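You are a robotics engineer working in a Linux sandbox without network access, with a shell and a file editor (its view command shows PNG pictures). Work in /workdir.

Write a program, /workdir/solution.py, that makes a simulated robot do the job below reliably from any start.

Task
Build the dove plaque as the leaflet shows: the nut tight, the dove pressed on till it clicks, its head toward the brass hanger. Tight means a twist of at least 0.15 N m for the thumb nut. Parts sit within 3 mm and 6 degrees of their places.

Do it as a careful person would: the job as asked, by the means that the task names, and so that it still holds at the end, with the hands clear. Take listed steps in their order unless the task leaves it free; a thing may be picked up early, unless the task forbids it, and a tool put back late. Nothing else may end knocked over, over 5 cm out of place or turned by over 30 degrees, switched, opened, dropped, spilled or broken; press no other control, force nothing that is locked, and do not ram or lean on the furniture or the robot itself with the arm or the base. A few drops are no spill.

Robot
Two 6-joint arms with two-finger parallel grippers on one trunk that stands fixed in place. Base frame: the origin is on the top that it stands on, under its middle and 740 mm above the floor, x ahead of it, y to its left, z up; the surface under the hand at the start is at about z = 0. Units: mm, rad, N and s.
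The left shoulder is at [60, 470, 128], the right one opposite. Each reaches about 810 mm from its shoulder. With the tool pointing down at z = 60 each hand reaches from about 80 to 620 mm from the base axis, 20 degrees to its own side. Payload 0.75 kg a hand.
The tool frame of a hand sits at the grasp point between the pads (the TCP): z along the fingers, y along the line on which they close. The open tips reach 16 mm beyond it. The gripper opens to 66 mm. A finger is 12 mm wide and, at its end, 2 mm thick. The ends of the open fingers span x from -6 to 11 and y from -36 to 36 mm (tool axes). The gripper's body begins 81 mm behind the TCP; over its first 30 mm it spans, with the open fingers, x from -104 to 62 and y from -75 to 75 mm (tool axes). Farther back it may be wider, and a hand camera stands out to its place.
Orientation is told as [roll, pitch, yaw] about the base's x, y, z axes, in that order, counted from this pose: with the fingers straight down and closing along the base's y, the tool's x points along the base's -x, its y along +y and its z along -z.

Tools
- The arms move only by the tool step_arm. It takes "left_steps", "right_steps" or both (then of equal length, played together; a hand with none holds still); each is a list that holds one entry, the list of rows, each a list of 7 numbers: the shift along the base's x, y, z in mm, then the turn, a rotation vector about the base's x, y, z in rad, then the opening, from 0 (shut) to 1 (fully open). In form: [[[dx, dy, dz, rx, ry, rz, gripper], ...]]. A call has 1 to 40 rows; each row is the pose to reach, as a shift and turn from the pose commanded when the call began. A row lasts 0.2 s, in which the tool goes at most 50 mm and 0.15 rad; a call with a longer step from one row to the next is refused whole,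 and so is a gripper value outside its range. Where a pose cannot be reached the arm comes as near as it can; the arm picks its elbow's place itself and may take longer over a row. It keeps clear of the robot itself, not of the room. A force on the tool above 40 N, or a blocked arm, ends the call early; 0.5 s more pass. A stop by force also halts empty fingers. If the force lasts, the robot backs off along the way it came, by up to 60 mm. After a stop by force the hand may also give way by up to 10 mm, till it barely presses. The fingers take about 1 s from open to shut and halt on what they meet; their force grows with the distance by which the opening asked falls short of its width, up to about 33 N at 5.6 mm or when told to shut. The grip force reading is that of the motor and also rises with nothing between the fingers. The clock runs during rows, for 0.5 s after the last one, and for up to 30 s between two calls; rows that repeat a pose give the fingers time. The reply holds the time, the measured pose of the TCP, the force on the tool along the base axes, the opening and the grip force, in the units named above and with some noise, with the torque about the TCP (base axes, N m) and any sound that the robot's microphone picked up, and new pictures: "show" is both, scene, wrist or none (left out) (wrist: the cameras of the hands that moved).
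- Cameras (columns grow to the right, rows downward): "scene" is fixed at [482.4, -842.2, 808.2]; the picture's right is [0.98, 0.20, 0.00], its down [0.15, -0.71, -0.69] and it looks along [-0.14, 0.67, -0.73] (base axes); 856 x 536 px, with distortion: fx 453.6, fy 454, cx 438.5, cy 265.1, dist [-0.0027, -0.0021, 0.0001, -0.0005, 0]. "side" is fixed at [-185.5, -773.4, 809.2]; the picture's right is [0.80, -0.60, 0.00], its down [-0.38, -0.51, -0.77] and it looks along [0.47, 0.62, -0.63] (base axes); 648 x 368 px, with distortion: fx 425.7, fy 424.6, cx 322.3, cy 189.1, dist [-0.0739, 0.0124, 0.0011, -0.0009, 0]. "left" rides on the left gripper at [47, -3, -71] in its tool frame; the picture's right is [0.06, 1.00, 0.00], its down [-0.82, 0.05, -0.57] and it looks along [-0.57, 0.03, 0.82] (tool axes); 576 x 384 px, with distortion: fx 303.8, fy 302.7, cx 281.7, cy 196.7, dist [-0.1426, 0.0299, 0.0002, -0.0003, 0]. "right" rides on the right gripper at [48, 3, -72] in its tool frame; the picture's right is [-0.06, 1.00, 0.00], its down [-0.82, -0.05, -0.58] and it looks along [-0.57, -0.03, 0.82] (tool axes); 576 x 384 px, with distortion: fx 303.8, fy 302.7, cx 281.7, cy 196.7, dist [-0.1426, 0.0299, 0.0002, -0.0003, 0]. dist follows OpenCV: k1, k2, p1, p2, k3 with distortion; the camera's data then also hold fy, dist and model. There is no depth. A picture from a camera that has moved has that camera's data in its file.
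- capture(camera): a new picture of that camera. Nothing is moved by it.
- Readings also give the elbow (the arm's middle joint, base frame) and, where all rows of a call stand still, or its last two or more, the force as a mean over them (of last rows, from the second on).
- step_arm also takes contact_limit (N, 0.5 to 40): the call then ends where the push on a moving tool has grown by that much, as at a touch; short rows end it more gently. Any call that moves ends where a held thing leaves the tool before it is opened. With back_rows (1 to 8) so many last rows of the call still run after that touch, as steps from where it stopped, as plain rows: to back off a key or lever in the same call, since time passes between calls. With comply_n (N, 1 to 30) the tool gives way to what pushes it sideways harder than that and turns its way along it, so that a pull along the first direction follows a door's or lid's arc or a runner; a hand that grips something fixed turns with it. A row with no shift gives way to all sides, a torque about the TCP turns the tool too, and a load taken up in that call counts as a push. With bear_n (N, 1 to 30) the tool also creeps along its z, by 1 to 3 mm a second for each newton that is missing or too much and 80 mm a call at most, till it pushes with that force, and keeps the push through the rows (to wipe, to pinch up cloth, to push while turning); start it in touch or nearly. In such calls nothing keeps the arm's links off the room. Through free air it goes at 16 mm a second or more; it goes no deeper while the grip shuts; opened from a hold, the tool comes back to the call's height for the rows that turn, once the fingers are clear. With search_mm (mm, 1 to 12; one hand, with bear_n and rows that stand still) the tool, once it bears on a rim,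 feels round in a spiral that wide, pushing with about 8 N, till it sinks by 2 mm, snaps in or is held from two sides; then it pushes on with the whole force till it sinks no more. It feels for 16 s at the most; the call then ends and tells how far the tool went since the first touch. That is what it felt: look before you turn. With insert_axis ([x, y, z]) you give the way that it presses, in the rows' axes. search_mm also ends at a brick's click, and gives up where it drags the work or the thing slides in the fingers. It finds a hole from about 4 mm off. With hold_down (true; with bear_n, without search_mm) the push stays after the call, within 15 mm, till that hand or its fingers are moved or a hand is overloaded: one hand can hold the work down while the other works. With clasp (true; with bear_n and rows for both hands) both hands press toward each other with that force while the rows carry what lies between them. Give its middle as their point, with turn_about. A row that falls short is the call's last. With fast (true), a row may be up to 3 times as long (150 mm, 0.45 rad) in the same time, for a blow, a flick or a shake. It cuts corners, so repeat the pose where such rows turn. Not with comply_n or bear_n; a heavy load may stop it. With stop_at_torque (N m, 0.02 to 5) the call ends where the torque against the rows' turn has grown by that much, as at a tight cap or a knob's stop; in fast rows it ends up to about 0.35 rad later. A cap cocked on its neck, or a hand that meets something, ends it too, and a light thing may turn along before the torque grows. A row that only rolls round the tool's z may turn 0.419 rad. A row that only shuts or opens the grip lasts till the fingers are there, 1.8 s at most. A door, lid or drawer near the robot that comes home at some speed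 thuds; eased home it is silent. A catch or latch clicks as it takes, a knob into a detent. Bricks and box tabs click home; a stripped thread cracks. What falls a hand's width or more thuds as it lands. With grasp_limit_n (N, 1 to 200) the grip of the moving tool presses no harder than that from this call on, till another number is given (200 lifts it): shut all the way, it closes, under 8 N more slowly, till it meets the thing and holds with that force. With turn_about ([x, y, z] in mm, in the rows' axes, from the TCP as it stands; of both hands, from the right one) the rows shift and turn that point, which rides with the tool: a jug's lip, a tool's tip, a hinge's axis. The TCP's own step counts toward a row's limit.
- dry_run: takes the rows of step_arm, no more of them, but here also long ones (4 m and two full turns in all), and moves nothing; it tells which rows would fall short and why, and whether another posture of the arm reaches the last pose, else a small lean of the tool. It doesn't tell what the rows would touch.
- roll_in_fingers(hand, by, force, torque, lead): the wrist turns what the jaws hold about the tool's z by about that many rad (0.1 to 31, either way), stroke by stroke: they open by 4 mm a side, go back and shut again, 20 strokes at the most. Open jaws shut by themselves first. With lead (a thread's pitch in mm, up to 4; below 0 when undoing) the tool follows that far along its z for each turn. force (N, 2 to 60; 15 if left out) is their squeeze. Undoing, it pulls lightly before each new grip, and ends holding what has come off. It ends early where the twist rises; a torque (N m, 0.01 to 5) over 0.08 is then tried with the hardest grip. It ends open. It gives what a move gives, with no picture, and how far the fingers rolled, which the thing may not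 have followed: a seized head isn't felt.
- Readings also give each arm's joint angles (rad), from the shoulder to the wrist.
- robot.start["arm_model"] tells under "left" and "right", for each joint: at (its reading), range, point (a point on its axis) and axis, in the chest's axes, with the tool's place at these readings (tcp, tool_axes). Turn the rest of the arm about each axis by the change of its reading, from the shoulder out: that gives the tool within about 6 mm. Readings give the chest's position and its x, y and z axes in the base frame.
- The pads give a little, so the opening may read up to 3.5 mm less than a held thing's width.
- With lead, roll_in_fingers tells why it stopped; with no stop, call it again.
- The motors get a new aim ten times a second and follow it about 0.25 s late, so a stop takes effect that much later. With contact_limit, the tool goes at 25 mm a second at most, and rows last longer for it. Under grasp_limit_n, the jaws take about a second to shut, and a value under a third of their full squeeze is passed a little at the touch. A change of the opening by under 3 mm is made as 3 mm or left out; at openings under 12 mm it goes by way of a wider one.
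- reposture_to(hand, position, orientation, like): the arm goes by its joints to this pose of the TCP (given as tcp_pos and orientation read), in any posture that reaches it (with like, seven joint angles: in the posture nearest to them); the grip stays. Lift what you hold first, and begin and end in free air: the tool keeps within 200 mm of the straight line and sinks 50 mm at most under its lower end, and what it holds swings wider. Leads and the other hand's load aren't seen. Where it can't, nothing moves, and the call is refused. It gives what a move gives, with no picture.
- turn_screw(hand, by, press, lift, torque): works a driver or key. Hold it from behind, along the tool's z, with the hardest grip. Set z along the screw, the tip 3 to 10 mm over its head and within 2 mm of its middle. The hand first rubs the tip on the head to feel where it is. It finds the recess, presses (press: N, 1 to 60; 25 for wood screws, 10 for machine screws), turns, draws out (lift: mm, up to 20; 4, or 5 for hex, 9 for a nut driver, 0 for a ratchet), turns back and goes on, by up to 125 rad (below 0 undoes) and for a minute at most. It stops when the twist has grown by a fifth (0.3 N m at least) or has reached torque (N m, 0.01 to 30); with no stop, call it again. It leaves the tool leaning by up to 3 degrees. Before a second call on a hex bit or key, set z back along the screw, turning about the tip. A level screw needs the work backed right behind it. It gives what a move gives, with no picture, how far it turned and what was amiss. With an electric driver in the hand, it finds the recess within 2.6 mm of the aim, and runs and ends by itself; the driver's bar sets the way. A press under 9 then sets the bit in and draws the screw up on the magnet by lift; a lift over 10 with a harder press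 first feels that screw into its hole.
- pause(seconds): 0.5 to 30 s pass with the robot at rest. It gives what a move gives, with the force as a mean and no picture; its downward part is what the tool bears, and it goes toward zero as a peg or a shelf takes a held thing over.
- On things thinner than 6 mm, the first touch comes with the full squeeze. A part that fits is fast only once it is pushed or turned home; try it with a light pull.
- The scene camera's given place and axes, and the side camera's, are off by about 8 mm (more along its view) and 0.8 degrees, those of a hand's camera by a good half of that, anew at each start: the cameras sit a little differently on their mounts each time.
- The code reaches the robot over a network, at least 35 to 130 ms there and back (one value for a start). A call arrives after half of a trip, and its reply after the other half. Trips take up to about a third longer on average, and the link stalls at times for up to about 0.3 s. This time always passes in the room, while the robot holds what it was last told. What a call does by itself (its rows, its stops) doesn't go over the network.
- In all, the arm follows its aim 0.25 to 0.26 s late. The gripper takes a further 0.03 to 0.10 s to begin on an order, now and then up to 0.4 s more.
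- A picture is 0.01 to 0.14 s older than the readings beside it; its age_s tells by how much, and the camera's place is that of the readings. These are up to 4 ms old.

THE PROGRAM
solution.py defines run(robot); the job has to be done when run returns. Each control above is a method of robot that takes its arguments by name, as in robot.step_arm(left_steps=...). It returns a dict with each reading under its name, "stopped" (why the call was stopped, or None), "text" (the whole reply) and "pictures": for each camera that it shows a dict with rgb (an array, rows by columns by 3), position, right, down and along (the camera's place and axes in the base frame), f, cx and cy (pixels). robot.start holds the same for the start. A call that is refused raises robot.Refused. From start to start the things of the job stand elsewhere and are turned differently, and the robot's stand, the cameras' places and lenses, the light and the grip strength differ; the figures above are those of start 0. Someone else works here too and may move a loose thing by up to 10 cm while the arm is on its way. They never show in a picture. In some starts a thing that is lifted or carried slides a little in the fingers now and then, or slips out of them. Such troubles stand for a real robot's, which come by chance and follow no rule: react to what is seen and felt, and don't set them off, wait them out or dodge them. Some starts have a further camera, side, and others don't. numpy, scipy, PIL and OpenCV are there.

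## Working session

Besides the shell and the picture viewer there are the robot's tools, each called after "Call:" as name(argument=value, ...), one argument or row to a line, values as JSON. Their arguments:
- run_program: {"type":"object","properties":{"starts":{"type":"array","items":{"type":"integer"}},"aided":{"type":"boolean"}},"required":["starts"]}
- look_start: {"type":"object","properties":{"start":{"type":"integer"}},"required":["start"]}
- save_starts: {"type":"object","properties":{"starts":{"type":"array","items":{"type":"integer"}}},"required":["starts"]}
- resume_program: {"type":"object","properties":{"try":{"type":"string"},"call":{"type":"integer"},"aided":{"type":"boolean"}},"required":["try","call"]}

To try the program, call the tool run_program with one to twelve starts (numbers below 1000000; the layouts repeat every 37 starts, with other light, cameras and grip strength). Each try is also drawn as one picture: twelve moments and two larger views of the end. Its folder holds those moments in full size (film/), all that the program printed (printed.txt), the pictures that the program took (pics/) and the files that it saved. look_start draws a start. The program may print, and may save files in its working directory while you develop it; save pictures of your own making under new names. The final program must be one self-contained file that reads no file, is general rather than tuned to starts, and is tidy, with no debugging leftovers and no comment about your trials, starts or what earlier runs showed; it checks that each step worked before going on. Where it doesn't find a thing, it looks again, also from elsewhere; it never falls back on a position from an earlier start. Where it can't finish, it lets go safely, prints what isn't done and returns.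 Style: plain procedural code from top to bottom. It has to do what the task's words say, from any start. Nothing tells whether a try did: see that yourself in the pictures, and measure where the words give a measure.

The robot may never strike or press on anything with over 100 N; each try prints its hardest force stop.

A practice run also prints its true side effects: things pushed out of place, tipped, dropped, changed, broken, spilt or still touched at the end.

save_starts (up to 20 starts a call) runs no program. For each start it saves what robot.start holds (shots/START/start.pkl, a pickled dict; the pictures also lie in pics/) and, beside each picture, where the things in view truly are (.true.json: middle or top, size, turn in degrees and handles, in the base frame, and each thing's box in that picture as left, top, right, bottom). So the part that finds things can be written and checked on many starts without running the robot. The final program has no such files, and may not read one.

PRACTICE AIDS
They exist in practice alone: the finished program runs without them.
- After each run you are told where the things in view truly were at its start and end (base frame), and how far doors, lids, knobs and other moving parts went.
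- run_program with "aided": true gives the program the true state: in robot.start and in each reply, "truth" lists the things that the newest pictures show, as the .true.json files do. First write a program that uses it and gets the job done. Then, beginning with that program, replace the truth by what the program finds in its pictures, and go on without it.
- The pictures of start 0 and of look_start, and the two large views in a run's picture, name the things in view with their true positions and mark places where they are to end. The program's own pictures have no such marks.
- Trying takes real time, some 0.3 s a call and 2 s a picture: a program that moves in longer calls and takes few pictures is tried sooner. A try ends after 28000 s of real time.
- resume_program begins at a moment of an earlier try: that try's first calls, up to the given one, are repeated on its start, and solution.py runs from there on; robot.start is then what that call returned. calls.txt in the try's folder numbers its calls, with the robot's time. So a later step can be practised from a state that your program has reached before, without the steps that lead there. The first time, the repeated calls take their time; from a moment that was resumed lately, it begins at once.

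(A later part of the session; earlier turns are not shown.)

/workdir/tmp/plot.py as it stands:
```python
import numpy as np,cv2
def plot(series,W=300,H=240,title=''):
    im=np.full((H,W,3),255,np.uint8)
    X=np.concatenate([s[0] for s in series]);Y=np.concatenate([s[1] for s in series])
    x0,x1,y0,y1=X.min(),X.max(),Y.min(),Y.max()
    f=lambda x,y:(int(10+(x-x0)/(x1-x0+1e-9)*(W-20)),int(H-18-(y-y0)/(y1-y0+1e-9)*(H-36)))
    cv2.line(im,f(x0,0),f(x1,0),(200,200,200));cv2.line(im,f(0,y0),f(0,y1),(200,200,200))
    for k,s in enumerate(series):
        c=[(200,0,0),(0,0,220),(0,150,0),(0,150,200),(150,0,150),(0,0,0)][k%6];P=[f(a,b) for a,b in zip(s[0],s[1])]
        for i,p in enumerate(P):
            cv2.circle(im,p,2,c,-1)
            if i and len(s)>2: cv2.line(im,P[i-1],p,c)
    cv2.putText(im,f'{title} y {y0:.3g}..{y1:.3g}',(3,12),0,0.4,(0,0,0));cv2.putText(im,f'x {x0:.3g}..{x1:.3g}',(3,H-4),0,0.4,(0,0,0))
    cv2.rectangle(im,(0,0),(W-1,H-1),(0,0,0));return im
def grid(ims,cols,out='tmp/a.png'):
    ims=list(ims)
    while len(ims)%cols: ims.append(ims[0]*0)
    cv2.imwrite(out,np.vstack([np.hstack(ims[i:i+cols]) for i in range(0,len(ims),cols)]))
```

```bash
cd /workdir; cat src/85_rays.py src/95_run.py
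```

```text
# ---------------------------------------------------------------- the plate and its rays

RIM = np.array([60.0, 0.0, 0.0])


def slot_seat(number):
    """Where a ray lies on the plate. The even slots are marked white, the odd ones gold."""
    return flat(0, 0, number * SLOT_ANGLE) @ pose((SLOT_END + 0.7, 0, PLATE_TOP))


def empty_slots(table, kind):
    filled = [thing.slot for thing in table.fitted if thing.kind == kind]
    return [number for number in range(kind == "long ray", 12, 2) if number not in filled]


def slots_in_reach(arm, table, plate, kind, spare=0.0):
    return {number for number in empty_slots(table, kind)
            if can_take(arm, table, raised(plate @ slot_seat(number) @ upright_grasp(kind), 8), spare)}


def nearer_arm(arms, thing):
    return min(arms, key=lambda arm: reach_of(arm, thing.frame @ pose(GRIPS[thing.kind].spot)))


def serves(arms, table, plate, kind, spare=0.0):
    """Whether, with the plate in this pose, there is a slot for each ray of a kind in reach of the arm nearer to it."""
    slots = [slots_in_reach(arm, table, plate, kind, spare) for arm in arms]
    owners = [nearer_arm(arms, thing) for thing in table.loose if thing.kind == kind]
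    return (len(slots[0] | slots[1]) == len(empty_slots(table, kind))
            and all(len(own) >= owners.count(arm) for arm, own in zip(arms, slots)))


def choose_bench(arms, table):
    """A pose for the plate between the two arms in which all its rays can be fitted."""
    def cost(plate):
        crowd = len(in_the_way(table.loose, circles("plaque", plate), 12))
        stretch = max(reach_of(arm, plate) for arm in arms)
        return crowd + stretch / 5 + 2 * abs(yaw_of(inv(table.plate) @ plate))

    plates = sorted((flat(x, y, yaw_of(table.plate) + turn) for x in range(200, 290, 10) for y in range(-30, 31, 10)
                     for turn in np.radians(np.arange(-30, 30, 5))), key=cost)
    for kinds, spare in ((RAYS, 0.13), (RAYS, 0.06), (RAYS[:1] if still_to_fit(table, RAYS[0]) else RAYS[1:], 0.03)):
        for plate in plates:
            if has_room(table, circles("plaque", plate), 5) and all(serves(arms, table, plate, kind, spare) for kind in kinds):
                return plate
    raise Mishap("there is no place where the arms reach all the slots")


def move_plate(arms, table):
    """Takes the plate by its bolt to the bench: over the loose parts while it is empty, else along the table."""
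    plate = Record(kind="plate", frame=table.plate)
    arm, grasp = plan_grasp(arms, table, plate, lambda arm, grasp: can_take(arm, table, table.bench @ grasp, 0.02)
                            and abs(aim(arm, table.bench @ grasp)[5] - aim(arm, table.plate @ grasp)[5]) < 2)
    print("move plate", arm.hand, six(table.plate), six(table.bench), "tilt %.2f" % tilt_of(grasp), "call", arm.robot.calls)  # DEV
    arm.grip = GRIPS["plate"].opening / 66
    travel(arm, table, plate.frame @ grasp, above=70)
    seen = watch_plate(look(arm), table)
    if apart(seen, plate.frame) > 15:
        raise Mishap("the back plate lies otherwise than was thought")
    plate.frame = seen
    close_on(arm, plate, grasp)
    lift = 0 if table.fitted else 32
    way = six(inv(table.plate) @ table.bench)
    stops = [table.plate @ from_six(way * share) for share in np.linspace(0, 1, int(norm(way[:2]) / 40) + 2)]
    move(arm, *[raised(stop, lift) @ inv(arm.hold) for stop in stops], step=6 if table.fitted else 15)
    lay_down(arm, table.bench)
    table.plate, table.inspected = plate.frame, False
    travel(arm, table, plate.frame @ grasp, above=70)
    watch_plate(look(arm), table)


def see_both(arm, table):
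    """Measures the plate and the held thing in one shot; gives the plate's pose."""
    if not is_holding(arm):
        raise Lost(f"the {arm.held.kind} has slipped out of the fingers")
    shot = look(arm)
    plate = watch_plate(shot, table, [(MODELS[arm.held.kind], arm.tool @ arm.hold)])
    see_held(arm, shot, plate_scene(table, plate))
    return plate


def held_from(arm, goal):
    """How the held thing lies in the axes of a pose that it is to take."""
    return six(inv(goal) @ arm.tool @ arm.hold)


def line_up(arm, entry, slack):
    """Settles the arm till sinking would take the held thing to its entry; tells whether it had been near that before."""
    misses = []
    for _ in range(6):
        misses.append(six(inv(entry) @ shoulder_to(arm, entry[2, 3], arm.hold[:3, 3]) @ arm.hold))
        print("  miss", misses[-1] * K6, "height %.1f" % held_from(arm, entry)[2])  # DEV
        if (abs(misses[-1][:2]) < slack).all() and norm(misses[-1][3:]) < 0.025:
            break
        hover(arm, entry @ inv(arm.hold), 12)
    return norm(misses[0][:2]) < 6


def dip_into_slot(arm, table, seat):
    """Lines the held ray's dovetail up over its slot and lowers it slowly, wagging it so that it finds its way in."""
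    entry = seat @ pose((0.6, 0, TEETH_TOP - PLATE_TOP - 1.5), (0, -0.015, 0))
    if apart(arm.tool, table.plate @ entry @ inv(arm.hold)) > 12:
        travel(arm, table, table.plate @ entry @ inv(arm.hold), above=18)
    for _ in range(6):
        hover(arm, table.plate @ entry @ inv(arm.hold), 12)
        plate = see_both(arm, table)
        tool = plate @ entry @ inv(arm.hold)
        if not can_take(arm, table, tool) or tilt_of(arm.hold) > 0.18:
            break
        if apart(tool, arm.tool) > 12:
            travel(arm, table, tool, above=18)
        elif line_up(arm, plate @ entry, (0.7, 0.5)):
            lower(arm, held_from(arm, plate @ entry)[2] - 3.5, 0)
            sink(arm, held_from(arm, plate @ seat)[2], wags=0.04 * np.sin(np.arange(31) * np.pi / 3))
            print("  dipped", held_from(arm, plate @ seat) * K6)  # DEV
            return
    raise Mishap(f"the {arm.held.kind} cannot be put in as it is held")


def push_home(arm, seat, beyond):
    """Pushes the held ray down and against its slot's end, since a long ray that lies farther out tips over the rim."""
    push = (held_from(arm, seat)[0] + beyond) / HAND_LENGTH
    turn_wrist(arm, [(0, push / 2, 0), (0, push, 0)])
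    print("  pushed", held_from(arm, seat) * K6)  # DEV
    farthest = min(held_from(arm, seat)[0], -0.7)
    lower(arm, held_from(arm, seat)[2] + 0.5, 2)
    for _ in range(4):
        print("  sunk", held_from(arm, seat) * K6)  # DEV
        if held_from(arm, seat)[0] > farthest + 1.3 - beyond:
            turn_wrist(arm, [(0, 0.003, 0.01), (0, 0.006, -0.01), (0, 0.008, 0)])
    lower(arm, held_from(arm, seat)[2], 1)
    press(arm, 2 * beyond)


def seat_ray(arm, table, seat):
    """Works the held ray into its slot till it is seen to lie on the slot's floor; lifts it again if it lands on the teeth."""
    for _ in range(3):
        dip_into_slot(arm, table, seat)
        for pushes in range(4):
            goal = see_both(arm, table) @ seat
            off = held_from(arm, goal)
            print("  home" if pushes else "  seen", off * K6, truth_near(arm.tool @ arm.hold))  # DEV
            if pushes and abs(off[1]) < 1 and off[2] < 5.5 and off[4] < 0.06:
                return
            if abs(off[1]) > 0.9 or off[2] > 6.5 or pushes == 3:
                break
            push_home(arm, goal, 2.5 if arm.held.kind == "long ray" else 0.7)
        ease(arm)
        sink(arm, -16)
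    raise Mishap(f"the {arm.held.kind} did not go into its slot")


def leave_ray(arm):
    ease(arm)
    let_go(arm, 8)


def look_down(arm):
    """A shot with open fingers from straight above where the hand is."""
    arm.grip = 1.0
    move_joints(arm, line(arm, arm.joints, (0, 0, 55)))
    return look(arm)


def note_fitted(table, thing, seat):
    thing.seat = seat
    table.loose.remove(thing)
    table.fitted.append(thing)
    table.inspected = len(table.fitted) not in (6, 12)


def in_plate_axes(shot, table, others=()):
    """The shot with its camera's pose told in the axes of the plate that it shows."""
    return altered(shot, camera=inv(watch_plate(shot, table, others)) @ shot.camera)


def see_slot(shots, table, number):
    """The ray in a slot, as shots from several sides show it in the plate's axes; None if there is none."""
    kind, seat = RAYS[1 - number % 2], slot_seat(number)
    scene = plate_scene(Record(fitted=[ray for ray in table.fitted if ray.slot != number]))
    fit = max((fit_part(shots, scene, kind, seat @ pose(RIM, (0, tip, 0)) @ pose(-RIM),
                        leash([1, 0.7, 0.1, 0.003, 0.02, 0.03], RIM)) for tip in (0, 0.09, 0.18)), key=lambda fit: fit.share)
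    off = six(inv(seat @ pose(RIM)) @ fit.frame @ pose(RIM))
    print("  SLOT", number, shots[0].n, len(shots), "share %.2f n %d" % (fit.share, fit.count), off * K6, truth_near(table.plate @ fit.frame))  # DEV
    if fit.share < 0.55:
        return None
    return Record(kind=kind, slot=number, seat=fit.frame, frame=table.plate @ fit.frame,
                  flat=norm(off[:3]) < 2.8 and off[4] < 0.11)


def check_ray(arm, table, thing, number):
    """Looks from two sides whether a ray lies flat in its slot, and notes it as fitted if so."""
    expected = [(MODELS[thing.kind], table.plate @ slot_seat(number))]
    shots = [in_plate_axes(shot, table, expected) for shot in (look_down(arm), look_across(arm, table))]
    ray = see_slot(shots, table, number)
    if ray is None:
        raise Lost(f"the {thing.kind} is not in its slot")
    thing.frame, thing.slot = ray.frame, number
    if not ray.flat:
        raise Mishap(f"the {thing.kind} does not lie flat in its slot")
    note_fitted(table, thing, ray.seat)


def busy_arm(arms, table):
    return min(arms, key=lambda arm: apart(arm.tool, table.plate))


def view_plate(arm, table, roll_angle, lean):
    """Goes to look at the whole plate; gives the shot in the plate's axes."""
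    tool = view_pose(arm, table, table.plate[:3, 3], 300, roll_angle, lean)
    if tool is None:
        raise Mishap("there is no place from where to look at the plate")
    arm.grip = 1.0
    travel(arm, table, tool)
    return in_plate_axes(look(arm), table)


def inspect_rays(arms, table):
    """Looks at all slots from both sides. A ray that lies flat in one counts as fitted, one that has tipped as loose."""
    shots = [view_plate(arm, table, roll_angle, 0.4)
             for arm in sorted(arms, key=lambda arm: apart(arm.tool, table.plate)) for roll_angle in (1.3, -1.3)]
    rays = list(filter(None, (see_slot(shots, table, number) for number in range(12))))
    count = len(table.fitted + table.loose)
    table.fitted = [ray for ray in rays if ray.flat]
    table.loose = [thing for thing in table.loose if not in_the_way(rays, circles(thing.kind, thing.frame), -12)]
    table.loose += [ray for ray in rays if not ray.flat]
    table.inspected, table.known = True, len(table.fitted + table.loose) >= count


def fit_ray(arms, table, kind):
    """Does the next thing toward fitting the rays of a kind: clears the bench, brings the plate there or fits a ray."""
    rays = [thing for thing in table.loose if thing.kind == kind]
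    if not rays:
        raise Lost(f"a {kind} is missing")
    ready = serves(arms, table, table.plate, kind, 0.02) and has_room(table, circles("plaque", table.plate), 0)
    if ready and (table.fitted or serves(arms, table, table.plate, RAYS[1], 0.04)):
        table.bench = table.plate
    else:
        table.bench = choose_bench(arms, table)
    crowd = in_the_way(table.loose, circles("plaque", table.bench), 0 if table.bench is table.plate else 12)
    if crowd:
        put_aside(take(arms, table, crowd[0]), table)
    elif table.bench is not table.plate:
        move_plate(arms, table)
    else:
        owners = [nearer_arm(arms, thing) for thing in rays]
        arm = min(owners, key=owners.count)
        thing = min((ray for ray, owner in zip(rays, owners) if owner is arm),
                    key=lambda ray: crowding(table, ray, ray.frame @ upright_grasp(kind)))
        take([arm], table, thing)
        awry = six(arm.hold @ upright_grasp(kind))
        if norm(awry[:3]) > 9 or norm(awry[3:]) > 0.1:
            put_aside(arm, table)
            return
        shared = slots_in_reach(arm.other, table, table.plate, kind, 0.02)
        number = min(slots_in_reach(arm, table, table.plate, kind, 0.02),
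                     key=lambda number: (number in shared, reach_of(arm, table.plate @ slot_seat(number))))
        print(" slot", number, "reach %.0f" % reach_of(arm, table.plate @ slot_seat(number) @ upright_grasp(kind)))  # DEV
        seat_ray(arm, table, slot_seat(number))
        leave_ray(arm)
        check_ray(arm, table, thing, number)


# ---------------------------------------------------------------- the job

STEPS_WITHOUT_GAIN = 30
MISHAPS_WITHOUT_GAIN = 10


def undone(table):
    """What is left of the job, in words."""
    left = [f"{still_to_fit(table, kind)} x {kind} to be put on" for kind in KINDS if still_to_fit(table, kind)]
    return left + ([] if table.tight else ["the nut to be tightened"])


def free_hands(arms, table):
    """Lays down what the hands hold and lifts them clear."""
    for arm in arms:
        if is_holding(arm) and arm.held.kind == "plate":
            lay_down(arm, levelled(arm.tool @ arm.hold))
        elif is_holding(arm):
            put_aside(arm, table)
        elif arm.held is not None or arm.grip == 0:
            table.known = table.known and arm.held is None
            ease(arm)
            let_go(arm)


def next_step(arms, table):
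    """Does the next thing in the leaflet's order, after picking off what lies on other things.

    The rays are looked over when a set is complete and whenever they may have been disturbed.
    """
    free_hands(arms, table)
    if not table.known:
        survey(arms, table)
    elif any(height_of(thing) > 3 for thing in table.loose):
        put_aside(take(arms, table, max(table.loose, key=height_of)), table)
    elif not table.inspected and 0 < len(table.fitted) <= 12:
        inspect_rays(arms, table)
    elif still_to_fit(table, "long ray"):
        fit_ray(arms, table, "long ray")
    elif still_to_fit(table, "short ray"):
        fit_ray(arms, table, "short ray")
    elif still_to_fit(table, "disc"):
        slip_on(arms, table, "disc", DISC_SEAT, 70)
    elif still_to_fit(table, "nut"):
        slip_on(arms, table, "nut", THREAD_TOP, 0)
    elif not table.tight:
        tighten_nut(arms, table)
    else:
        fit_dove(arms, table)


def build(robot, arms, table):
    """Goes on step by step, trying again after a mishap, for as long as the plaque grows."""
    most = steps = mishaps = 0
    while undone(table):
        checkpoint(arms, table)  # DEV
        try:
            next_step(arms, table)
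        except (Mishap, robot.Refused) as mishap:
            print("MISHAP", mishap, "call", robot.calls)  # DEV
            mishaps += 1
            table.known, table.inspected = table.known and not isinstance(mishap, Lost), False
            if mishaps > MISHAPS_WITHOUT_GAIN:
                raise Unfinished(mishap) from mishap
        steps += 1
        if len(table.fitted) + table.tight > most:
            most, steps, mishaps = len(table.fitted) + table.tight, 0, 0
        elif steps > STEPS_WITHOUT_GAIN:
            raise Unfinished("the work does not get any further")


def withdraw(robot, arms, table):
    """Lets go of everything and takes both hands clear."""
    for _ in range(3):
        try:
            free_hands(arms, table)
            for arm in arms:
                park(arm, table)
            return
        except (Mishap, robot.Refused) as mishap:
            print("While taking the hands clear:", mishap)


def run(robot):
    robot = Spy(robot)  # DEV
    arms = [new_arm(robot, hand) for hand in HANDS]
    arms[0].other, arms[1].other = arms[1], arms[0]
    table = Record(plate=np.eye(4), bench=np.eye(4), loose=[], fitted=[], outline=None, leaflet=None, surveys=0,
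                   known=False, calibrated=False, inspected=True, tight=False)
    finish(robot, arms, table)  # DEV
def finish(robot, arms, table):  # DEV
    try:
        build(robot, arms, table)
        print("The plaque is built.")
    except Unfinished as reason:
        print(f"Stopped, because {reason}. Not done:", "; ".join(undone(table)) or "the dove's place is not confirmed")
    withdraw(robot, arms, table)
```

```bash
cd /workdir; cat devlib.py; grep -v askew runs/054_start168/log.txt | cut -c1-200 | head -70; ls runs/054_start168
```

```text
CK 0 0 t 0.0
calibration 14 cost 18.1 [1.02 1.18 0.7  1.35 0.81 1.11 1.36 1.35 1.05 2.14 1.19 0.56 2.04 2.42]
survey [('long', 0.95), ('long', 0.93), ('long', 0.93), ('shor', 0.94)] [-176.23 -536.29    0.      0.      0.     -0.26] ['long ray', 'short ray', 'disc', 'nut', 'dove']
CK 119 0 t 323.7
MISHAP there is no place where the arms reach all the slots call 119
CK 119 0 t 323.7
MISHAP there is no place where the arms reach all the slots call 119
CK 119 0 t 323.7
MISHAP there is no place where the arms reach all the slots call 119
CK 119 0 t 323.7
MISHAP there is no place where the arms reach all the slots call 119
CK 119 0 t 323.7
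MISHAP there is no place where the arms reach all the slots call 119
CK 119 0 t 323.7
MISHAP there is no place where the arms reach all the slots call 119
CK 119 0 t 323.7
MISHAP there is no place where the arms reach all the slots call 119
CK 119 0 t 323.7
MISHAP there is no place where the arms reach all the slots call 119
CK 119 0 t 323.7
MISHAP there is no place where the arms reach all the slots call 119
CK 119 0 t 323.7
MISHAP there is no place where the arms reach all the slots call 119
CK 119 0 t 323.7
MISHAP there is no place where the arms reach all the slots call 119
Stopped, because there is no place where the arms reach all the slots. Not done: 6 x long ray to be put on; 6 x short ray to be put on; 1 x disc to be put on; 1 x nut to be put on; 1 x dove to be put 
calls.pkl
calls.txt
ck0000.pkl
ck0119.pkl
film
film.png
log.txt
pics
printed.txt
sends.pkl
shot000.pkl
shot001.pkl
shot002.pkl
shot003.pkl
shot004.pkl
shot005.pkl
shot006.pkl
shot007.pkl
shot008.pkl
shot009.pkl
shot010.pkl
shot011.pkl
shot012.pkl
shot013.pkl
shot014.pkl
shot015.pkl
shot016.pkl
shot017.pkl
shot018.pkl
shot019.pkl
shot020.pkl
shot021.pkl
shot022.pkl
shot023.pkl
shot024.pkl
shot025.pkl
shot026.pkl
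shot027.pkl
shot028.pkl
shot029.pkl
shot030.pkl
shot031.pkl
shot032.pkl
shot033.pkl
shot034.pkl
shot035.pkl
shot036.pkl
shot037.pkl
shot038.pkl
shot039.pkl
shot040.pkl
shot041.pkl
shot042.pkl
shot043.pkl
shot044.pkl
shot045.pkl
shot046.pkl
shot047.pkl
shot048.pkl
shot049.pkl
shot050.pkl
shot051.pkl
shot052.pkl
shot053.pkl
shot054.pkl
shot055.pkl
shot056.pkl
solution.pycat: devlib.py: No such file or directory
```

```bash
cd /workdir; cat src/70_find.py
```

```text
# ---------------------------------------------------------------- finding the things

SURVEY_CENTRE, SURVEY_RADIUS = (300, 0), 700
RAYS = ("long ray", "short ray")


def plate_scene(table, frame=np.eye(4)):
    """The plate at a pose, with what has been put on it."""
    return [(MODELS["plate"], frame)] + [(MODELS[thing.kind], frame @ thing.seat) for thing in table.fitted]


def fit_plate(shot, table, frame, spread, reaches, others=()):
    """Fits the plate by its own edges and, once the disc hides its teeth, by those of the plainer things on it."""
    scene = plate_scene(table, frame)
    helpers = [number for number, thing in enumerate(table.fitted, 1) if thing.kind != "long ray" and len(table.fitted) > 12]
    return fit_thing([shot], scene + list(others), [0] + helpers, leash(spread), reaches, riders=range(len(scene)))


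def stripes_agree(shot, frame):
    """Whether the stripes that should be white at this pose of the plate are paler than the others."""
    points = [[carry(flat(0, 0, k * SLOT_ANGLE), (r, 0, PLATE_TOP)) for r in range(63, 90, 3)] for k in range(12)]
    pixels = pixels_of(shot, frame, points)
    maps = colour_maps(shot)
    shown = 1 - sample(np.maximum(maps[FINGER], maps[BLUE]), pixels, outside=1) + 1e-6
    paleness = sample(shot.rgb[..., 2] / (shot.rgb[..., 0] + 5), pixels)
    return np.average(paleness[::2], weights=shown[::2]) >= np.average(paleness[1::2], weights=shown[1::2])


def see_plate(shot, table, others=(), rough=False):
    """Fits the plate in a shot, searching round its last place if need be. Its yaw is told within a sixth of a turn."""
    spread = [30, 30, 30, 0.1, 0.1, 0.1] if rough else [10, 10, 3, 0.01, 0.01, 0.1]

    def fits():
        if not rough:
            yield fit_plate(shot, table, table.plate, spread, (7, 5, 3, 1.5), others)
        yaws = yaw_of(table.plate) + np.radians(np.arange(-15, 15, 3))
        for _, frame in search([shot], plate_scene(table), BLUE, PLATE_TOP, table.plate[:2, 3], 130, yaws, 2, (0, 12))[:3]:
            if not stripes_agree(shot, frame):
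                frame = frame @ flat(0, 0, np.copysign(SLOT_ANGLE, yaw_of(inv(frame) @ table.plate)))
            yield fit_plate(shot, table, frame, spread, (7, 7, 7, 5, 3, 1.5), others)

    passable = []
    for fit in fits():
        if fit.count > 60 and fit.share > (0.7 if rough else 0.55):
            passable.append(fit)
            if fit.share > 0.75:
                break
    return max(passable, key=lambda fit: fit.share, default=None)


def watch_plate(shot, table, others=()):
    """Notes where a shot shows the plate; gives its pose with the height and tilt that the arm's errors lend it."""
    fit = see_plate(shot, table, others=others)
    if fit is None:
        raise Lost("the back plate is not where it was")
    print("  plate", shot.n, "share %.2f n %d" % (fit.share, fit.count), six(inv(table.plate) @ fit.frame) * K6)  # DEV
    table.plate = levelled(fit.frame)
    return fit.frame


def plate_views(arm, table):
    """Looks at the plate from many sides; gives the readings and the fit of each view."""
    views = []
    for roll, distance, lean in ((-2.4, 260, 0), (-1.2, 380, 0.55), (0, 430, 0.55), (1.2, 380, 0.55), (2.9, 400, 1.1),
                                 (2.4, 240, 0), (0, 260, 0)):
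        tool = view_pose(arm, table, table.plate[:3, 3], distance, roll, lean)
        if tool is not None:
            travel(arm, table, tool)
            shot = look(arm)
            fit = see_plate(shot, table, rough=True)
            if fit:
                table.plate = levelled(fit.frame)
                views.append((arm, shot.joints, altered(fit, frame=inv(shot.camera) @ fit.frame)))
    return views


def corrected(arm, values):
    """An arm's stand, joint errors and camera mount, changed by 17 numbers."""
    stand = pose(SHOULDER[arm.hand] + values[12:15], (*values[15:17], 0)) @ pose(-SHOULDER[arm.hand])
    return stand, values[:6], arm.mount @ from_six(values[6:12])


def calibrate(arms, table):
    """Finds how each arm's readings are off from views of the plate, which lies level on the table."""
    views = [view for arm in arms for view in plate_views(arm, table)]
    slack = np.diag([0.3 ** 2] * 3 + [0.0015 ** 2] * 3)
    weights = [np.linalg.cholesky(inv(0.5 * inv(fit.information + 1e-6 * np.eye(6)) + slack)).T for _, _, fit in views]
    own = [0.025, 0.015, 0.015, 0.04, 0.03, 0.04] + [0.8] * 3 + [0.006] * 3 + [4, 4, 3, 0.006, 0.006]
    spread = np.array(own + own + [50, 50, 0.2])

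    def misses(scaled):
        values = scaled * spread
        plate = table.plate @ flat(*values[34:])
        changes = {arm.hand: corrected(arm, part) for arm, part in zip(arms, values[:34].reshape(2, 17))}
        result = [scaled]
        for (arm, joints, fit), weight in zip(views, weights):
            stand, errors, mount = changes[arm.hand]
            result.append(weight @ six(inv(stand @ tool_pose(arm.hand, joints + errors) @ mount @ fit.frame) @ plate))
        return np.concatenate(result)

    solution = least_squares(misses, np.zeros(len(spread)))
    values = solution.x * spread
    print("calibration", len(views), "cost %.1f" % solution.cost, norm(solution.fun[37:].reshape(-1, 6), axis=1))  # DEV
    if solution.cost > 12 * len(views) or min(sum(view[0] is arm for view in views) for arm in arms) < 4:
        raise Mishap("the views of the plate do not agree")
    table.plate, table.calibrated = table.plate @ flat(*values[34:]), True
    for arm, part in zip(arms, values[:34].reshape(2, 17)):
        arm.stand, arm.errors, arm.mount = corrected(arm, part)
        take_readings(arm, arm.reply)


# For each kind of loose thing: how many there are, its tone, the height of its face and in how many turns it is sought.
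KINDS = {"long ray": (6, GOLD, 10, 48), "short ray": (6, WHITE, 10, 40), "disc": (1, RED, 5, 1), "nut": (1, GOLD, 8, 1),
         "dove": (1, WHITE, 7, 40)}
LYING = leash([10, 10, 1, 0.005, 0.005, 0.2])


def best_views(shots, kind, frame):
    """The shots that show a place best, three at most."""
    outline = np.insert(MODELS[kind][0].corners, 2, 8, axis=1)
    shown = [1 - sample(colour_maps(shot)[FINGER], pixels_of(shot, frame, [outline]), 1).mean() for shot in shots]
    merit = np.array([share ** 3 * sharpness(shot, frame[:3, 3]) for shot, share in zip(shots, shown)])
    return [shots[index] for index in np.argsort(-merit)[:3] if merit[index] >= 0.3 * merit.max()]


def likely_places(shots, kind, centre, radius, step, height=0):
    """Where the shots have the tone and about the shape of a thing that lies at that height, as (score, pose)."""
    _, tone, z, turns = KINDS[kind]
    yaws = np.arange(turns) * 2 * np.pi / turns
    places = search(shots, [(MODELS[kind], np.eye(4))], tone, z + height, centre, radius, yaws, step, (3, 12))
    return [(score, raised(frame, height)) for score, frame in places]


def sightings(shots, kind):
    """Where things of a kind seem to lie flat on the table, each with a merit of 1 at best."""
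    for score, frame in likely_places(shots, kind, SURVEY_CENTRE, SURVEY_RADIUS, 3)[:3 * KINDS[kind][0] + 5]:
        fits = [fit_part([shot], [], kind, frame, LYING) for shot in best_views(shots, kind, frame)]
        yield Record(kind=kind, frame=max(fits, key=lambda fit: fit.count).frame,
                     merit=(score + np.mean([fit.share for fit in fits])) / 2)


def middle_of(kind):
    return np.array([np.mean(FOOTPRINTS[kind], axis=0)[0], 0, 0])


def height_of(thing):
    return carry(thing.frame, middle_of(thing.kind))[2]


def unexplained(shots, table, kind, sought=None):
    """The shots with the tone of a kind only where something shows that no known thing but the sought one accounts for.

    Known things that may look like that kind count as mostly hiding what lies on them.
    """
    tone = KINDS[kind][1]
    scene = plate_scene(table, table.plate) + [(MODELS[thing.kind], thing.frame) for thing in table.loose if thing is not sought]
    scene += [(MODELS["hanger"][:1], table.plate @ flat(0, 0, k * SLOT_ANGLE)) for k in range(0, 12, 2)]
    result = []
    for shot in shots:
        maps, (labels, tones, _) = colour_maps(shot), render(shot, scene)
        alike, covered = (cv2.dilate(mask.astype(np.float32), np.ones((5, 5)))
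                          for mask in (np.isin(tones[labels], (tone, GOLD, WHITE)), labels > 0))
        toned = yellowness(shot) ** 2 if tone == GOLD else maps[tone]
        anything = np.maximum(maps[tone], maps[NOT_TABLE] - maps[FINGER] - maps[BLUE] - maps[RED])
        result.append(altered(shot, maps={**maps, tone: np.where(covered, toned, anything) * (1 - alike),
                                          FINGER: np.maximum(maps[FINGER], 0.7 * alike)}))
    return result


def fit_askew(shots, kind, frame):
    """Fits a thing that the first shot shows about at a pose, but that may lie on others or, if a ray, on its edge."""
    middle = middle_of(kind) + (0, 0, KINDS[kind][2])
    sight = shots[0].camera[:3, 3] - carry(frame, middle)
    guesses = [shifted(frame, sight / sight[2] * (z - carry(frame, middle_of(kind))[2])) for z in (0, 10, 20, 30)]
    on_edge = [levelled(guess, guess[2, 3] - 10) @ pose((0, 6 * side, 6.4), (0, -0.07, 0)) @ pose(turn=(side * np.pi / 2, 0, 0))
               for guess in guesses[1:] for side in (1, -1) if kind in RAYS]
    fit = max((fit_part(shots, [], kind, guess, leash([4, 4, 4, 0.05, 0.1, 0.1], middle), (12, 8, 5, 3, 1.5))
               for guess in guesses[:3] + on_edge), key=lambda fit: fit.share * min(fit.count, 60))
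    toned, shown = np.hstack([np.array([shot.maps[KINDS[kind][1]], 1 - shot.maps[FINGER]])
                              [:, render(shot, [(MODELS[kind], fit.frame)])[0] > 1] for shot in shots]).sum(axis=1)
    print("  askew", kind, shots[0].n, "share %.2f n %d tilt %.2f toned %.2f" % (fit.share, fit.count, tilt_of(fit.frame), toned / (shown + 1)), carry(fit.frame, middle_of(kind) + (0, 0, 6)), truth_near(fit.frame))  # DEV
    if tilt_of(fit.frame) > 1.2:
        axis = fit.frame @ pose((0, 0, RAY_HEIGHT / 2))
        fit.frame = levelled(axis, carry(axis, middle_of(kind))[2] - 11)
    return Record(kind=kind, frame=fit.frame, merit=fit.share * (fit.count > 30 and toned > (1.08 - fit.share) * shown))


def stray_places(shots, table, kind, centre, radius, step):
    """The places on the table where the shots show something unexplained that may be of this kind, the likeliest first."""
    return [frame for score, frame in likely_places(shots, kind, centre, radius, step, 6)
            if score > 0.25 and has_room(table, circles(kind, frame).mean(axis=0)[None], -3)]


def find_stray(shots, table, kind, place):
    """Seeks a thing in any posture round a place, in what close shots from several sides leave unexplained."""
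    found = []
    for first in range(len(shots)):
        if all(thing.merit < 0.85 for thing in found):
            ordered = shots[first:] + shots[:first]
            tried = [fit_askew(ordered, kind, frame) for frame in stray_places(ordered[:1], table, kind, place[:2, 3], 140, 2)[:4]]
            found += [thing for thing in tried if thing.merit > 0.6 and height_of(thing) > -5]
    return max(found, key=lambda thing: thing.merit, default=None)


def opened(mask, width):
    return cv2.morphologyEx(mask, cv2.MORPH_OPEN, cv2.getStructuringElement(cv2.MORPH_ELLIPSE, (width, width)))


def front_edge(points):
    """The straight edge of an outline that faces the robot, as a pose at its middle and its length."""
    def line_at(yaw):
        depths = turned(points, -yaw)[:, 0]
        fronts = depths.min() + np.arange(0, 140, 2)
        counts = (abs(depths - fronts[:, None]) < 4).sum(axis=1)
        return counts.max(), yaw, fronts[counts.argmax()]

    _, yaw, front = max(line_at(yaw) for yaw in np.radians(np.arange(-60, 60, 0.5)))
    depths, along = turned(points, -yaw).T
    along = along[abs(depths - front - 20) < 20]
    return flat(0, 0, yaw) @ pose((front, (along.min() + along.max()) / 2, 0)), np.ptp(along)


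def map_table(shots, table):
    """Finds the table top's outline, and the leaflet as the largest thing on it beside the plate."""
    half, step = SURVEY_RADIUS // 4, 4
    corner = np.array(SURVEY_CENTRE) - half * step

    def largest(mask):
        patches = cv2.findContours(mask, cv2.RETR_EXTERNAL, cv2.CHAIN_APPROX_NONE)[0]
        if not patches:
            raise Mishap("the table top and the leaflet were not made out")
        return max(patches, key=cv2.contourArea)

    bare = opened((cv2.medianBlur(overhead(shots, TABLE, SURVEY_CENTRE, half, step, 0)[0], 3) > 0.4).astype(np.uint8), 5)
    hull = cv2.convexHull(largest(bare))
    table.outline = (hull * step + corner).astype(np.float32)
    fill(bare, (ellipse(120, 120) + table.plate[:2, 3] - corner) / step, 1)
    covered = opened(cv2.fillConvexPoly(np.zeros_like(bare), hull, 1) & (1 - bare), 19)
    table.leaflet, table.leaflet_width = front_edge(largest(covered)[:, 0] * step + corner)


def still_to_fit(table, kind):
    return KINDS[kind][0] - sum(thing.kind == kind for thing in table.fitted)


def on_plate(table):
    return [Record(kind=thing.kind, frame=table.plate @ thing.seat) for thing in table.fitted]


def missing(table, loose):
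    """The kinds of which fewer are loose than are still to be fitted."""
    return [kind for kind in KINDS if sum(thing.kind == kind for thing in loose) < still_to_fit(table, kind)]


def list_loose(shots, table):
    """The clear sightings on the table top that do not overlap, no more of a kind than are still to be fitted.

    Long rays have the first claim, since part of one looks much like a short ray.
    """
    built, loose = [Record(kind="plate", frame=table.plate)] + on_plate(table), []
    found = [thing for kind in missing(table, []) for thing in sightings(shots, kind) if thing.merit > 0.8]
    for thing in sorted(found, key=lambda thing: -thing.merit - 0.1 * (thing.kind == "long ray")):
        footprint = circles(thing.kind, thing.frame)
        if (thing.kind in missing(table, loose) and has_room(table, footprint.mean(axis=0)[None], -10)
                and not in_the_way(loose + built, footprint, -7)):
            loose.append(thing)
    return loose


def look_round(arm, table):
    """Shots of the arm's side of the table from high by its own foot; each survey takes them from other places."""
    turn = 0.3 * np.sin(2.0 * table.surveys)
    views = [(bearing, 1.0) for bearing in (0.0, 0.55, 1.1, 1.6)] + [(bearing, 0.55) for bearing in (1.7, 0.9, 0.2)]
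    shots = []
    arm.grip = 1.0
    for bearing, lean in views:
        tool = polar(arm, inward(arm) * (bearing + turn), 275, 310) @ pose(turn=(0, -lean, 0)) @ DOWN @ flat(0, 0, 2.85)
        if can_take(arm, table, tool):
            travel(arm, table, tool)
            shots.append(look(arm))
    return shots


def look_closely(arms, table, place):
    """Shots of a place from three sides."""
    arm = min(arms, key=lambda arm: reach_of(arm, place))
    for roll_angle in (-1.8, 0, 1.8):
        tool = view_pose(arm, table, levelled(place)[:3, 3], 300, roll_angle, 0)
        if tool is not None:
            travel(arm, table, tool)
            yield look(arm)


def seek_strays(arms, table, shots, kind):
    """Goes to look at what the shots leave unexplained, and then at the plate, while something of a kind is missing."""
    places = []
    for frame in stray_places(unexplained(shots, table, kind), table, kind, SURVEY_CENTRE, SURVEY_RADIUS, 3):
        if all(apart(frame @ pose(middle_of(kind)), place) > 70 for place in places):
            places.append(frame @ pose(middle_of(kind)))
    for place in places[:4] + [table.plate]:
        if kind in missing(table, table.loose):
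            close = list(look_closely(arms, table, place))
            while strays := list(filter(None, (find_stray(unexplained(close, table, other), table, other, place)
                                               for other in missing(table, table.loose)))):
                table.loose.append(max(strays, key=lambda thing: thing.merit))


def survey(arms, table):
    """Looks over the whole table for the plate and for all that is still to be fitted."""
    shots = [shot for arm in arms for shot in look_round(arm, table)]
    table.surveys += 1
    places = search(shots, plate_scene(table), BLUE, PLATE_TOP, SURVEY_CENTRE, 400, [yaw_of(table.plate)], 4, (40, 70))
    if not places:
        raise Mishap("the back plate was not found")
    table.plate = places[0][1]
    if table.calibrated:
        watch_plate(best_views(shots, "plate", table.plate)[0], table)
    else:
        calibrate(arms, table)
        for shot in shots:
            shot.camera = true_tool(shot.arm, shot.joints) @ shot.arm.mount
    map_table(shots, table)
    table.loose = list_loose(shots, table)
    print("survey", [(t.kind[:4], round(float(t.merit), 2)) for t in table.loose], six(table.leaflet), missing(table, table.loose))  # DEV
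    for kind in missing(table, table.loose):
        seek_strays(arms, table, shots, kind)
    table.known = True
```

```bash
cd /workdir; find . -name devlib.py | xargs cat; cat tmp/sc.py; python3 tmp/sc.py 4 0.6 054_start168:s0 054_start168:s1 054_start168:s2 054_start168:s3 054_start168:s5 054_start168:s6 054_start168:s7 054_start168:s8 054_start168:s9 054_start168:s10 054_start168:s12 054_start168:s13
```

```text
import glob,pickle,time,sys
exec(''.join(open(f).read() for f in sorted(glob.glob('/workdir/src/*.py'))))
sys.path.insert(0,'/workdir/tmp')
from plot import plot,grid
np.set_printoptions(precision=2,suppress=True,linewidth=200)
_l=pickle.load(open('/workdir/shots/0/start.pkl','rb'));NOM={h:inv(tool_pose(h,read_joints(_l,h)))@camera_axes(_l['pictures'][h]) for h in HANDS}
def mkshot(pic,reply,h,mount=None):
    q=read_joints(reply,h);mount=NOM[h] if mount is None else mount
    s=Record(picture=pic,rgb=pic['rgb'].astype(np.float32),hand=h,joints=q,gap=reply[h+'_finger_gap'],maps=None)
    s.camera=tool_pose(h,q)@mount;s.fingers=finger_mask(pic,mount,s.gap);return s
def draw(shot,scene,idx,sc=1.0,crop=None,txt=''):
    im=cv2.resize(shot.picture['rgb'][...,::-1],None,fx=sc,fy=sc,interpolation=cv2.INTER_CUBIC).copy()
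    c=cv2.findContours(shot.fingers.astype(np.uint8),cv2.RETR_LIST,cv2.CHAIN_APPROX_NONE)[0]
    cv2.polylines(im,[(x*sc).astype(np.int32) for x in c],False,(255,0,255))
    for i in idx:
        E=visible_edges(shot,scene,[i])
        if not len(E.points): continue
        uv,n=edge_pixels(shot,scene[i][1],E.points,E.ways);g,_,st=find_edges(E,scene[i][1],1.5);o=norm(g-uv,axis=1)
        for p,a,b in zip(uv,o,st): cv2.circle(im,tuple(np.round((p+.5)*sc-.5).astype(int).tolist()),1 if sc>1.2 else 0,(0,255,0) if abs(a)<.9 and b>4.8 else (0,0,255),-1)
    if crop: im=im[int(crop[1]*sc):int(crop[3]*sc),int(crop[0]*sc):int(crop[2]*sc)].copy()
    cv2.putText(im,txt,(4,im.shape[0]-6),0,0.45,(0,255,255));return im
def true_pose(t):
    x,y,z=t['centre'];a=np.radians(t['yaw']);n=t['name']
    if n=='back plate': return flat(x,y,a+np.pi/2)@pose((-22,0,0))
    if n=='long ray': return flat(x,y,a)@pose((-53.5,0,0))
    if n=='short ray': return flat(x,y,a)@pose((-37.5,0,0))
    if n=='wooden dove': return flat(x,y,a+np.pi/2)@pose((2.3,0,0))
    return flat(x,y,a)
KIND={'back plate':'plate','long ray':'long ray','short ray':'short ray','clamp disc':'disc','thumb nut':'nut','wooden dove':'dove'}
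def load(run,n,mount=None):
    d=pickle.load(open(f'{run}/shot{n:03d}.pkl','rb'));s=Record(**d);s.picture['rgb']=cv2.imdecode(s.picture['rgb'],1)
    s.rgb=s.picture['rgb'].astype(np.float32);s.fingers=finger_mask(s.picture,s.mount,s.gap);return s
def nshots(run): return len(glob.glob(run+'/shot*.pkl'))
from scipy.spatial import cKDTree
def allpts(model): return np.vstack([np.insert(p.points,2,z,axis=1) for p in model for z in (p.top,p.bottom)])
def bundle(make,x,shots,frames,sp,spread=[30]*3+[.1]*3,iters=3,reach=1.5,names=None):
    x=np.array(x,float);x0=x.copy();sp=np.broadcast_to(sp,x.shape);pri=list(frames)
    for it in range(iters):
        m=make(x);A=allpts(m);tree=cKDTree(A);dA=[]
        for j in range(len(x)):
            d=np.zeros(len(x));d[j]=1e-6;B=allpts(make(x+d))
            if len(B)!=len(A): d=-d;B=allpts(make(x+d))
            dA.append((B-A)/d[j])
        H=np.diag(1/sp**2);g=(x-x0)/sp**2;rs=[];sh=[]
        for i,s in enumerate(shots):
            f=fit_thing(s,[(m,pri[i])],[0],leash(spread),(4,3,reach));frames[i]=F=f.frame;sh.append(f.share)
            P,W,C=visible_edges(s,[(m,F)],[0])
            if len(P)<20: continue
            uv,n=edge_pixels(s.picture,F,P,W);o,st=find_edges(yellowness(s) if m[0].tone==GOLD else s.rgb,uv,n,C,reach);idx=tree.query(P)[1]
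            w=ramp(st,3,9)/(1+(o/(0.4*reach))**2)**2
            Jx=np.array([((project(s.picture,carry(F,P+1e-3*d[idx]))-uv)*n).sum(1)*1e3 for d in dA]).T
            Jf=np.array([((project(s.picture,carry(F@from_six(d),P))-uv)*n).sum(1)*1e5 for d in np.eye(6)*1e-5]).T
            S=np.diag(1/np.array(spread,float)**2);Hff=Jf.T@(Jf*w[:,None])+S;Hxf=Jx.T@(Jf*w[:,None]);gf=-Jf.T@(w*o)+S@six(inv(pri[i])@F)
            H+=Jx.T@(Jx*w[:,None])-Hxf@np.linalg.solve(Hff,Hxf.T);g+=-Jx.T@(w*o)-Hxf@np.linalg.solve(Hff,gf);rs.append(np.sqrt((w*o*o).sum()/w.sum()))
        x-=np.linalg.solve(H,g)
    print('rms %.2f share %.2f'%(np.mean(rs),np.mean(sh)))
    if names: print(' '.join(f'{n}={v:.2f}({s:.2f})' for n,v,s in zip(names,x,np.sqrt(np.diag(inv(H))))))
    return x
def calls(run):
    out=[]
    with open(run+'/calls.pkl','rb') as f:
        while True:
            try: out.append(pickle.load(f))
            except EOFError: return out
def track(run,h):
    C=calls(run);T=tool_pose(h,read_joints(C[0][2],h));out=[(0,joint_angles(h,T),read_joints(C[0][2],h),C[0][2],0)]
    for i,(n,kw,r) in enumerate(C):
        if h+'_steps' not in kw or n!='step_arm': continue
        row=kw[h+'_steps'][0][-1];T=T.copy();T[:3,3]+=row[:3];T[:3,:3]=pose(turn=row[3:6])[:3,:3]@T[:3,:3]
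        if r['stopped']: T=tool_pose(h,read_joints(r,h))
        out.append((i,joint_angles(h,T),read_joints(r,h),r,len(kw[h+'_steps'][0])))
    return out
def cload(run,n):
    s=load(run,n);S,E,M=pickle.load(open(run+'/cal.pkl','rb'))[s.hand];s.cam0=s.camera;s.camera=S@tool_pose(s.hand,s.joints+E)@M;return s
K6=np.array([1,1,1,1e3,1e3,1e3])
def sends(run):
    out=[]
    with open(run+'/sends.pkl','rb') as f:
        while True:
            try: x=pickle.load(f);out.append(Record(**dict(zip('fn fn2 hand call q0 l0 q1 l1 ways'.split(),x))))
            except EOFError: return out
import io
def ck(run,c=None):
    f=sorted(glob.glob(f'runs/{run}/ck*.pkl'))[-1] if c is None else f'runs/{run}/ck{c:04d}.pkl'
    class U(pickle.Unpickler):
        def persistent_load(s,p): return Record(calls=0) if p=='robot' else Record
    return U(open(f,'rb')).load()[:2]
exec(open('/workdir/tmp/devlib.py').read())
# sc.py cols scale RUN:call|RUN:sN ... plain shots
ims=[];sc=float(sys.argv[2])
for a in sys.argv[3:]:
    r,c=a.split(':');run='runs/'+r
    n=int(c[1:]) if c[0]=='s' else [i for i in range(nshots(run)) if pickle.load(open(f'{run}/shot{i:03d}.pkl','rb'))['call']<=int(c)][-1]
    s=load(run,n);im=cv2.resize(s.picture['rgb'][...,::-1],None,fx=sc,fy=sc,interpolation=cv2.INTER_AREA).copy();cv2.putText(im,f'{a} s{n}',(4,im.shape[0]-6),0,.5,(0,255,255));ims.append(im)
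grid(ims,int(sys.argv[1]))
```

```bash
cd /workdir; sed -n 1,110p src/40_vision.py
```

```text
# ---------------------------------------------------------------- pictures

# A finger's outline as the hand camera sees it, in tool axes with y counted from the pad's face:
# its near edge, the corners of its tip and its far edge.
FINGER_EDGES = np.array([[(14.36, 14.9, -14.0), (8.3, 2.05, 16.0)], [(8.3, 0.25, 16.2), (-1.3, 0.0, 15.75)],
                         [(-1.3, 0.0, 15.75), (-15.7, 3.96, -24.0)]])
FINGER_COVER = np.array([(30, 70, -42), (23, 30, -38), (19, 19, -28), (15.2, 14.9, -14), (12.2, 8.5, 1), (9.3, 2, 17),
                         (9.3, -0.6, 17), (-1.8, -0.8, 17), (-8.5, 1.2, -4), (-15.7, 3.2, -24), (-24, 4, -50),
                         (-24, 3, -80), (0, 70, -80), (25, 70, -60)])


def project(picture, points):
    """The pixels of points given in the camera's axes."""
    k1, k2, p1, p2, k3 = picture["dist"]
    depth = np.maximum(points[..., 2], 5.0)
    x, y = np.clip(points[..., 0] / depth, -3, 3), np.clip(points[..., 1] / depth, -3, 3)
    r2 = x * x + y * y
    gain = 1 + r2 * (k1 + r2 * (k2 + r2 * k3))
    return np.stack([picture["f"] * (x * gain + 2 * p1 * x * y + p2 * (r2 + 2 * x * x)) + picture["cx"],
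                     picture["fy"] * (y * gain + p1 * (r2 + 2 * y * y) + 2 * p2 * x * y) + picture["cy"]], -1)


def pixels_of(shot, frame, points):
    """The pixels of points given in the axes of a pose."""
    return project(shot.picture, carry(inv(shot.camera) @ frame, points))


def sample(image, pixels, outside=0, smooth=True):
    """The image's values at a table of pixels."""
    pixels = pixels.astype(np.float32)
    return cv2.remap(image, pixels[..., 0], pixels[..., 1], cv2.INTER_LINEAR if smooth else cv2.INTER_NEAREST,
                     borderValue=(outside,) * 4)


def fill(image, pixels, value):
    cv2.fillPoly(image, [np.round(pixels * 16).astype(np.int32)], value, shift=4)


def camera_axes(picture):
    """The camera's pose as a picture tells it."""
    left, _, right = np.linalg.svd(np.array([picture["right"], picture["down"], picture["along"]]).T)
    result = pose(picture["position"])
    result[:3, :3] = left @ right
    return result


def finger_mask(picture, mount, gap):
    mask = np.zeros(picture["rgb"].shape[:2], np.uint8)
    outline = np.vstack([np.linspace(a, b, 4, endpoint=False)
                         for a, b in zip(FINGER_COVER, np.roll(FINGER_COVER, -1, axis=0))])
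    for side in (1, -1):
        fill(mask, project(picture, carry(inv(mount), (outline + (0, gap / 2, 0)) * (1, side, 1))), 1)
    return mask > 0


def ramp(values, zero, one):
    return np.clip((values - zero) / (one - zero), 0, 1)


def altered(record, **changes):
    return Record(**{**vars(record), **changes})


def yellowness(shot):
    """The picture as a measure from 0 to 1 that is high on gold, whatever it mirrors and also where it glints."""
    red, green, blue = np.log(shot.rgb + 20).transpose(2, 0, 1)
    return np.minimum(ramp(2 * green - red - blue, 0.1, 0.5) + ramp(shot.rgb[..., 1], 205, 245), 1)


def colour_maps(shot):
    """For each tone, how much each pixel looks like it (0 to 1); under FINGER, what is hidden."""
    if shot.maps is None:
        red, green, blue = np.log(cv2.GaussianBlur(shot.rgb, (0, 0), 0.7) + 6).transpose(2, 0, 1)
        warmth, purple = (red - blue) / 2, red + blue - 2 * green
        table = (abs(warmth - 0.31) < 0.19) & (abs(purple - 0.03) < 0.12) & (red > 4.0) & ~shot.fingers
        small = cv2.resize(np.dstack([warmth * table, purple * table, green * table, table]).astype(np.float32),
                           None, fx=0.125, fy=0.125, interpolation=cv2.INTER_AREA)
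        small = cv2.GaussianBlur(small, (0, 0), 4) + 0.02 * cv2.GaussianBlur(small, (0, 0), 16)
        small += 1e-3 * np.array([0.3, 0.02, 4.55, 1], np.float32)
        near = cv2.resize(small[..., :3] / small[..., 3:], shot.fingers.shape[::-1])
        cooler, purple, brighter = near[..., 0] - warmth, purple - near[..., 1], green - near[..., 2]
        lit = ramp(red, 3.4, 3.8)
        grain = cv2.GaussianBlur(abs(cv2.GaussianBlur(green, (0, 0), 1) - cv2.GaussianBlur(green, (0, 0), 2)), (0, 0), 1.5)
        brown = ramp(abs(cooler), 0.14, 0.08) * ramp(abs(purple), 0.14, 0.08)
        shot.maps = {
            TABLE: brown * ramp(grain, 0.016, 0.008),
            NOT_TABLE: 1 - brown * ramp(brighter, 0.25, 0.12),
            BLUE: ramp(warmth, -0.05, -0.2) * ramp(blue, 3.6, 4.0),
            WHITE: ramp(cooler, 0.06, 0.14) * ramp(brighter, 0.15, 0.35) * ramp(warmth, -0.15, -0.05),
            GOLD: ramp(purple - ramp(brighter, 0.08, 0.3) * 0.3, -0.14, -0.3) * lit * ramp(warmth, -0.1, 0.0),
            RED: ramp(purple, 0.25, 0.5) * lit,
            FINGER: np.maximum(shot.fingers, ramp(np.maximum(red, blue) - near[..., 2], -0.3, -0.55)
                               * ramp(warmth, 0.25, 0.15)).astype(np.float32),
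        }
    return shot.maps


# ---------------------------------------------------------------- fitting models to edges

def render(shot, scene):
    """Paints a scene, a list of (model, pose), as labels, layer by layer from below.

    Prism number n shows as 2n + 2 on its walls and 2n + 3 on its top; 0 is the table, 1 a finger.
    """
    labels = np.zeros(shot.fingers.shape, np.uint8)
    prisms = [(part, frame) for model, frame in scene for part in model]
    floors = carry(inv(scene[0][1]), [frame[:3, 3] for _, frame in prisms])[:, 2]
    tops = np.round(floors + [part.top for part, _ in prisms], 2)
    levels = np.unique(tops)
    for below, level in zip([-np.inf, *levels], levels):
```

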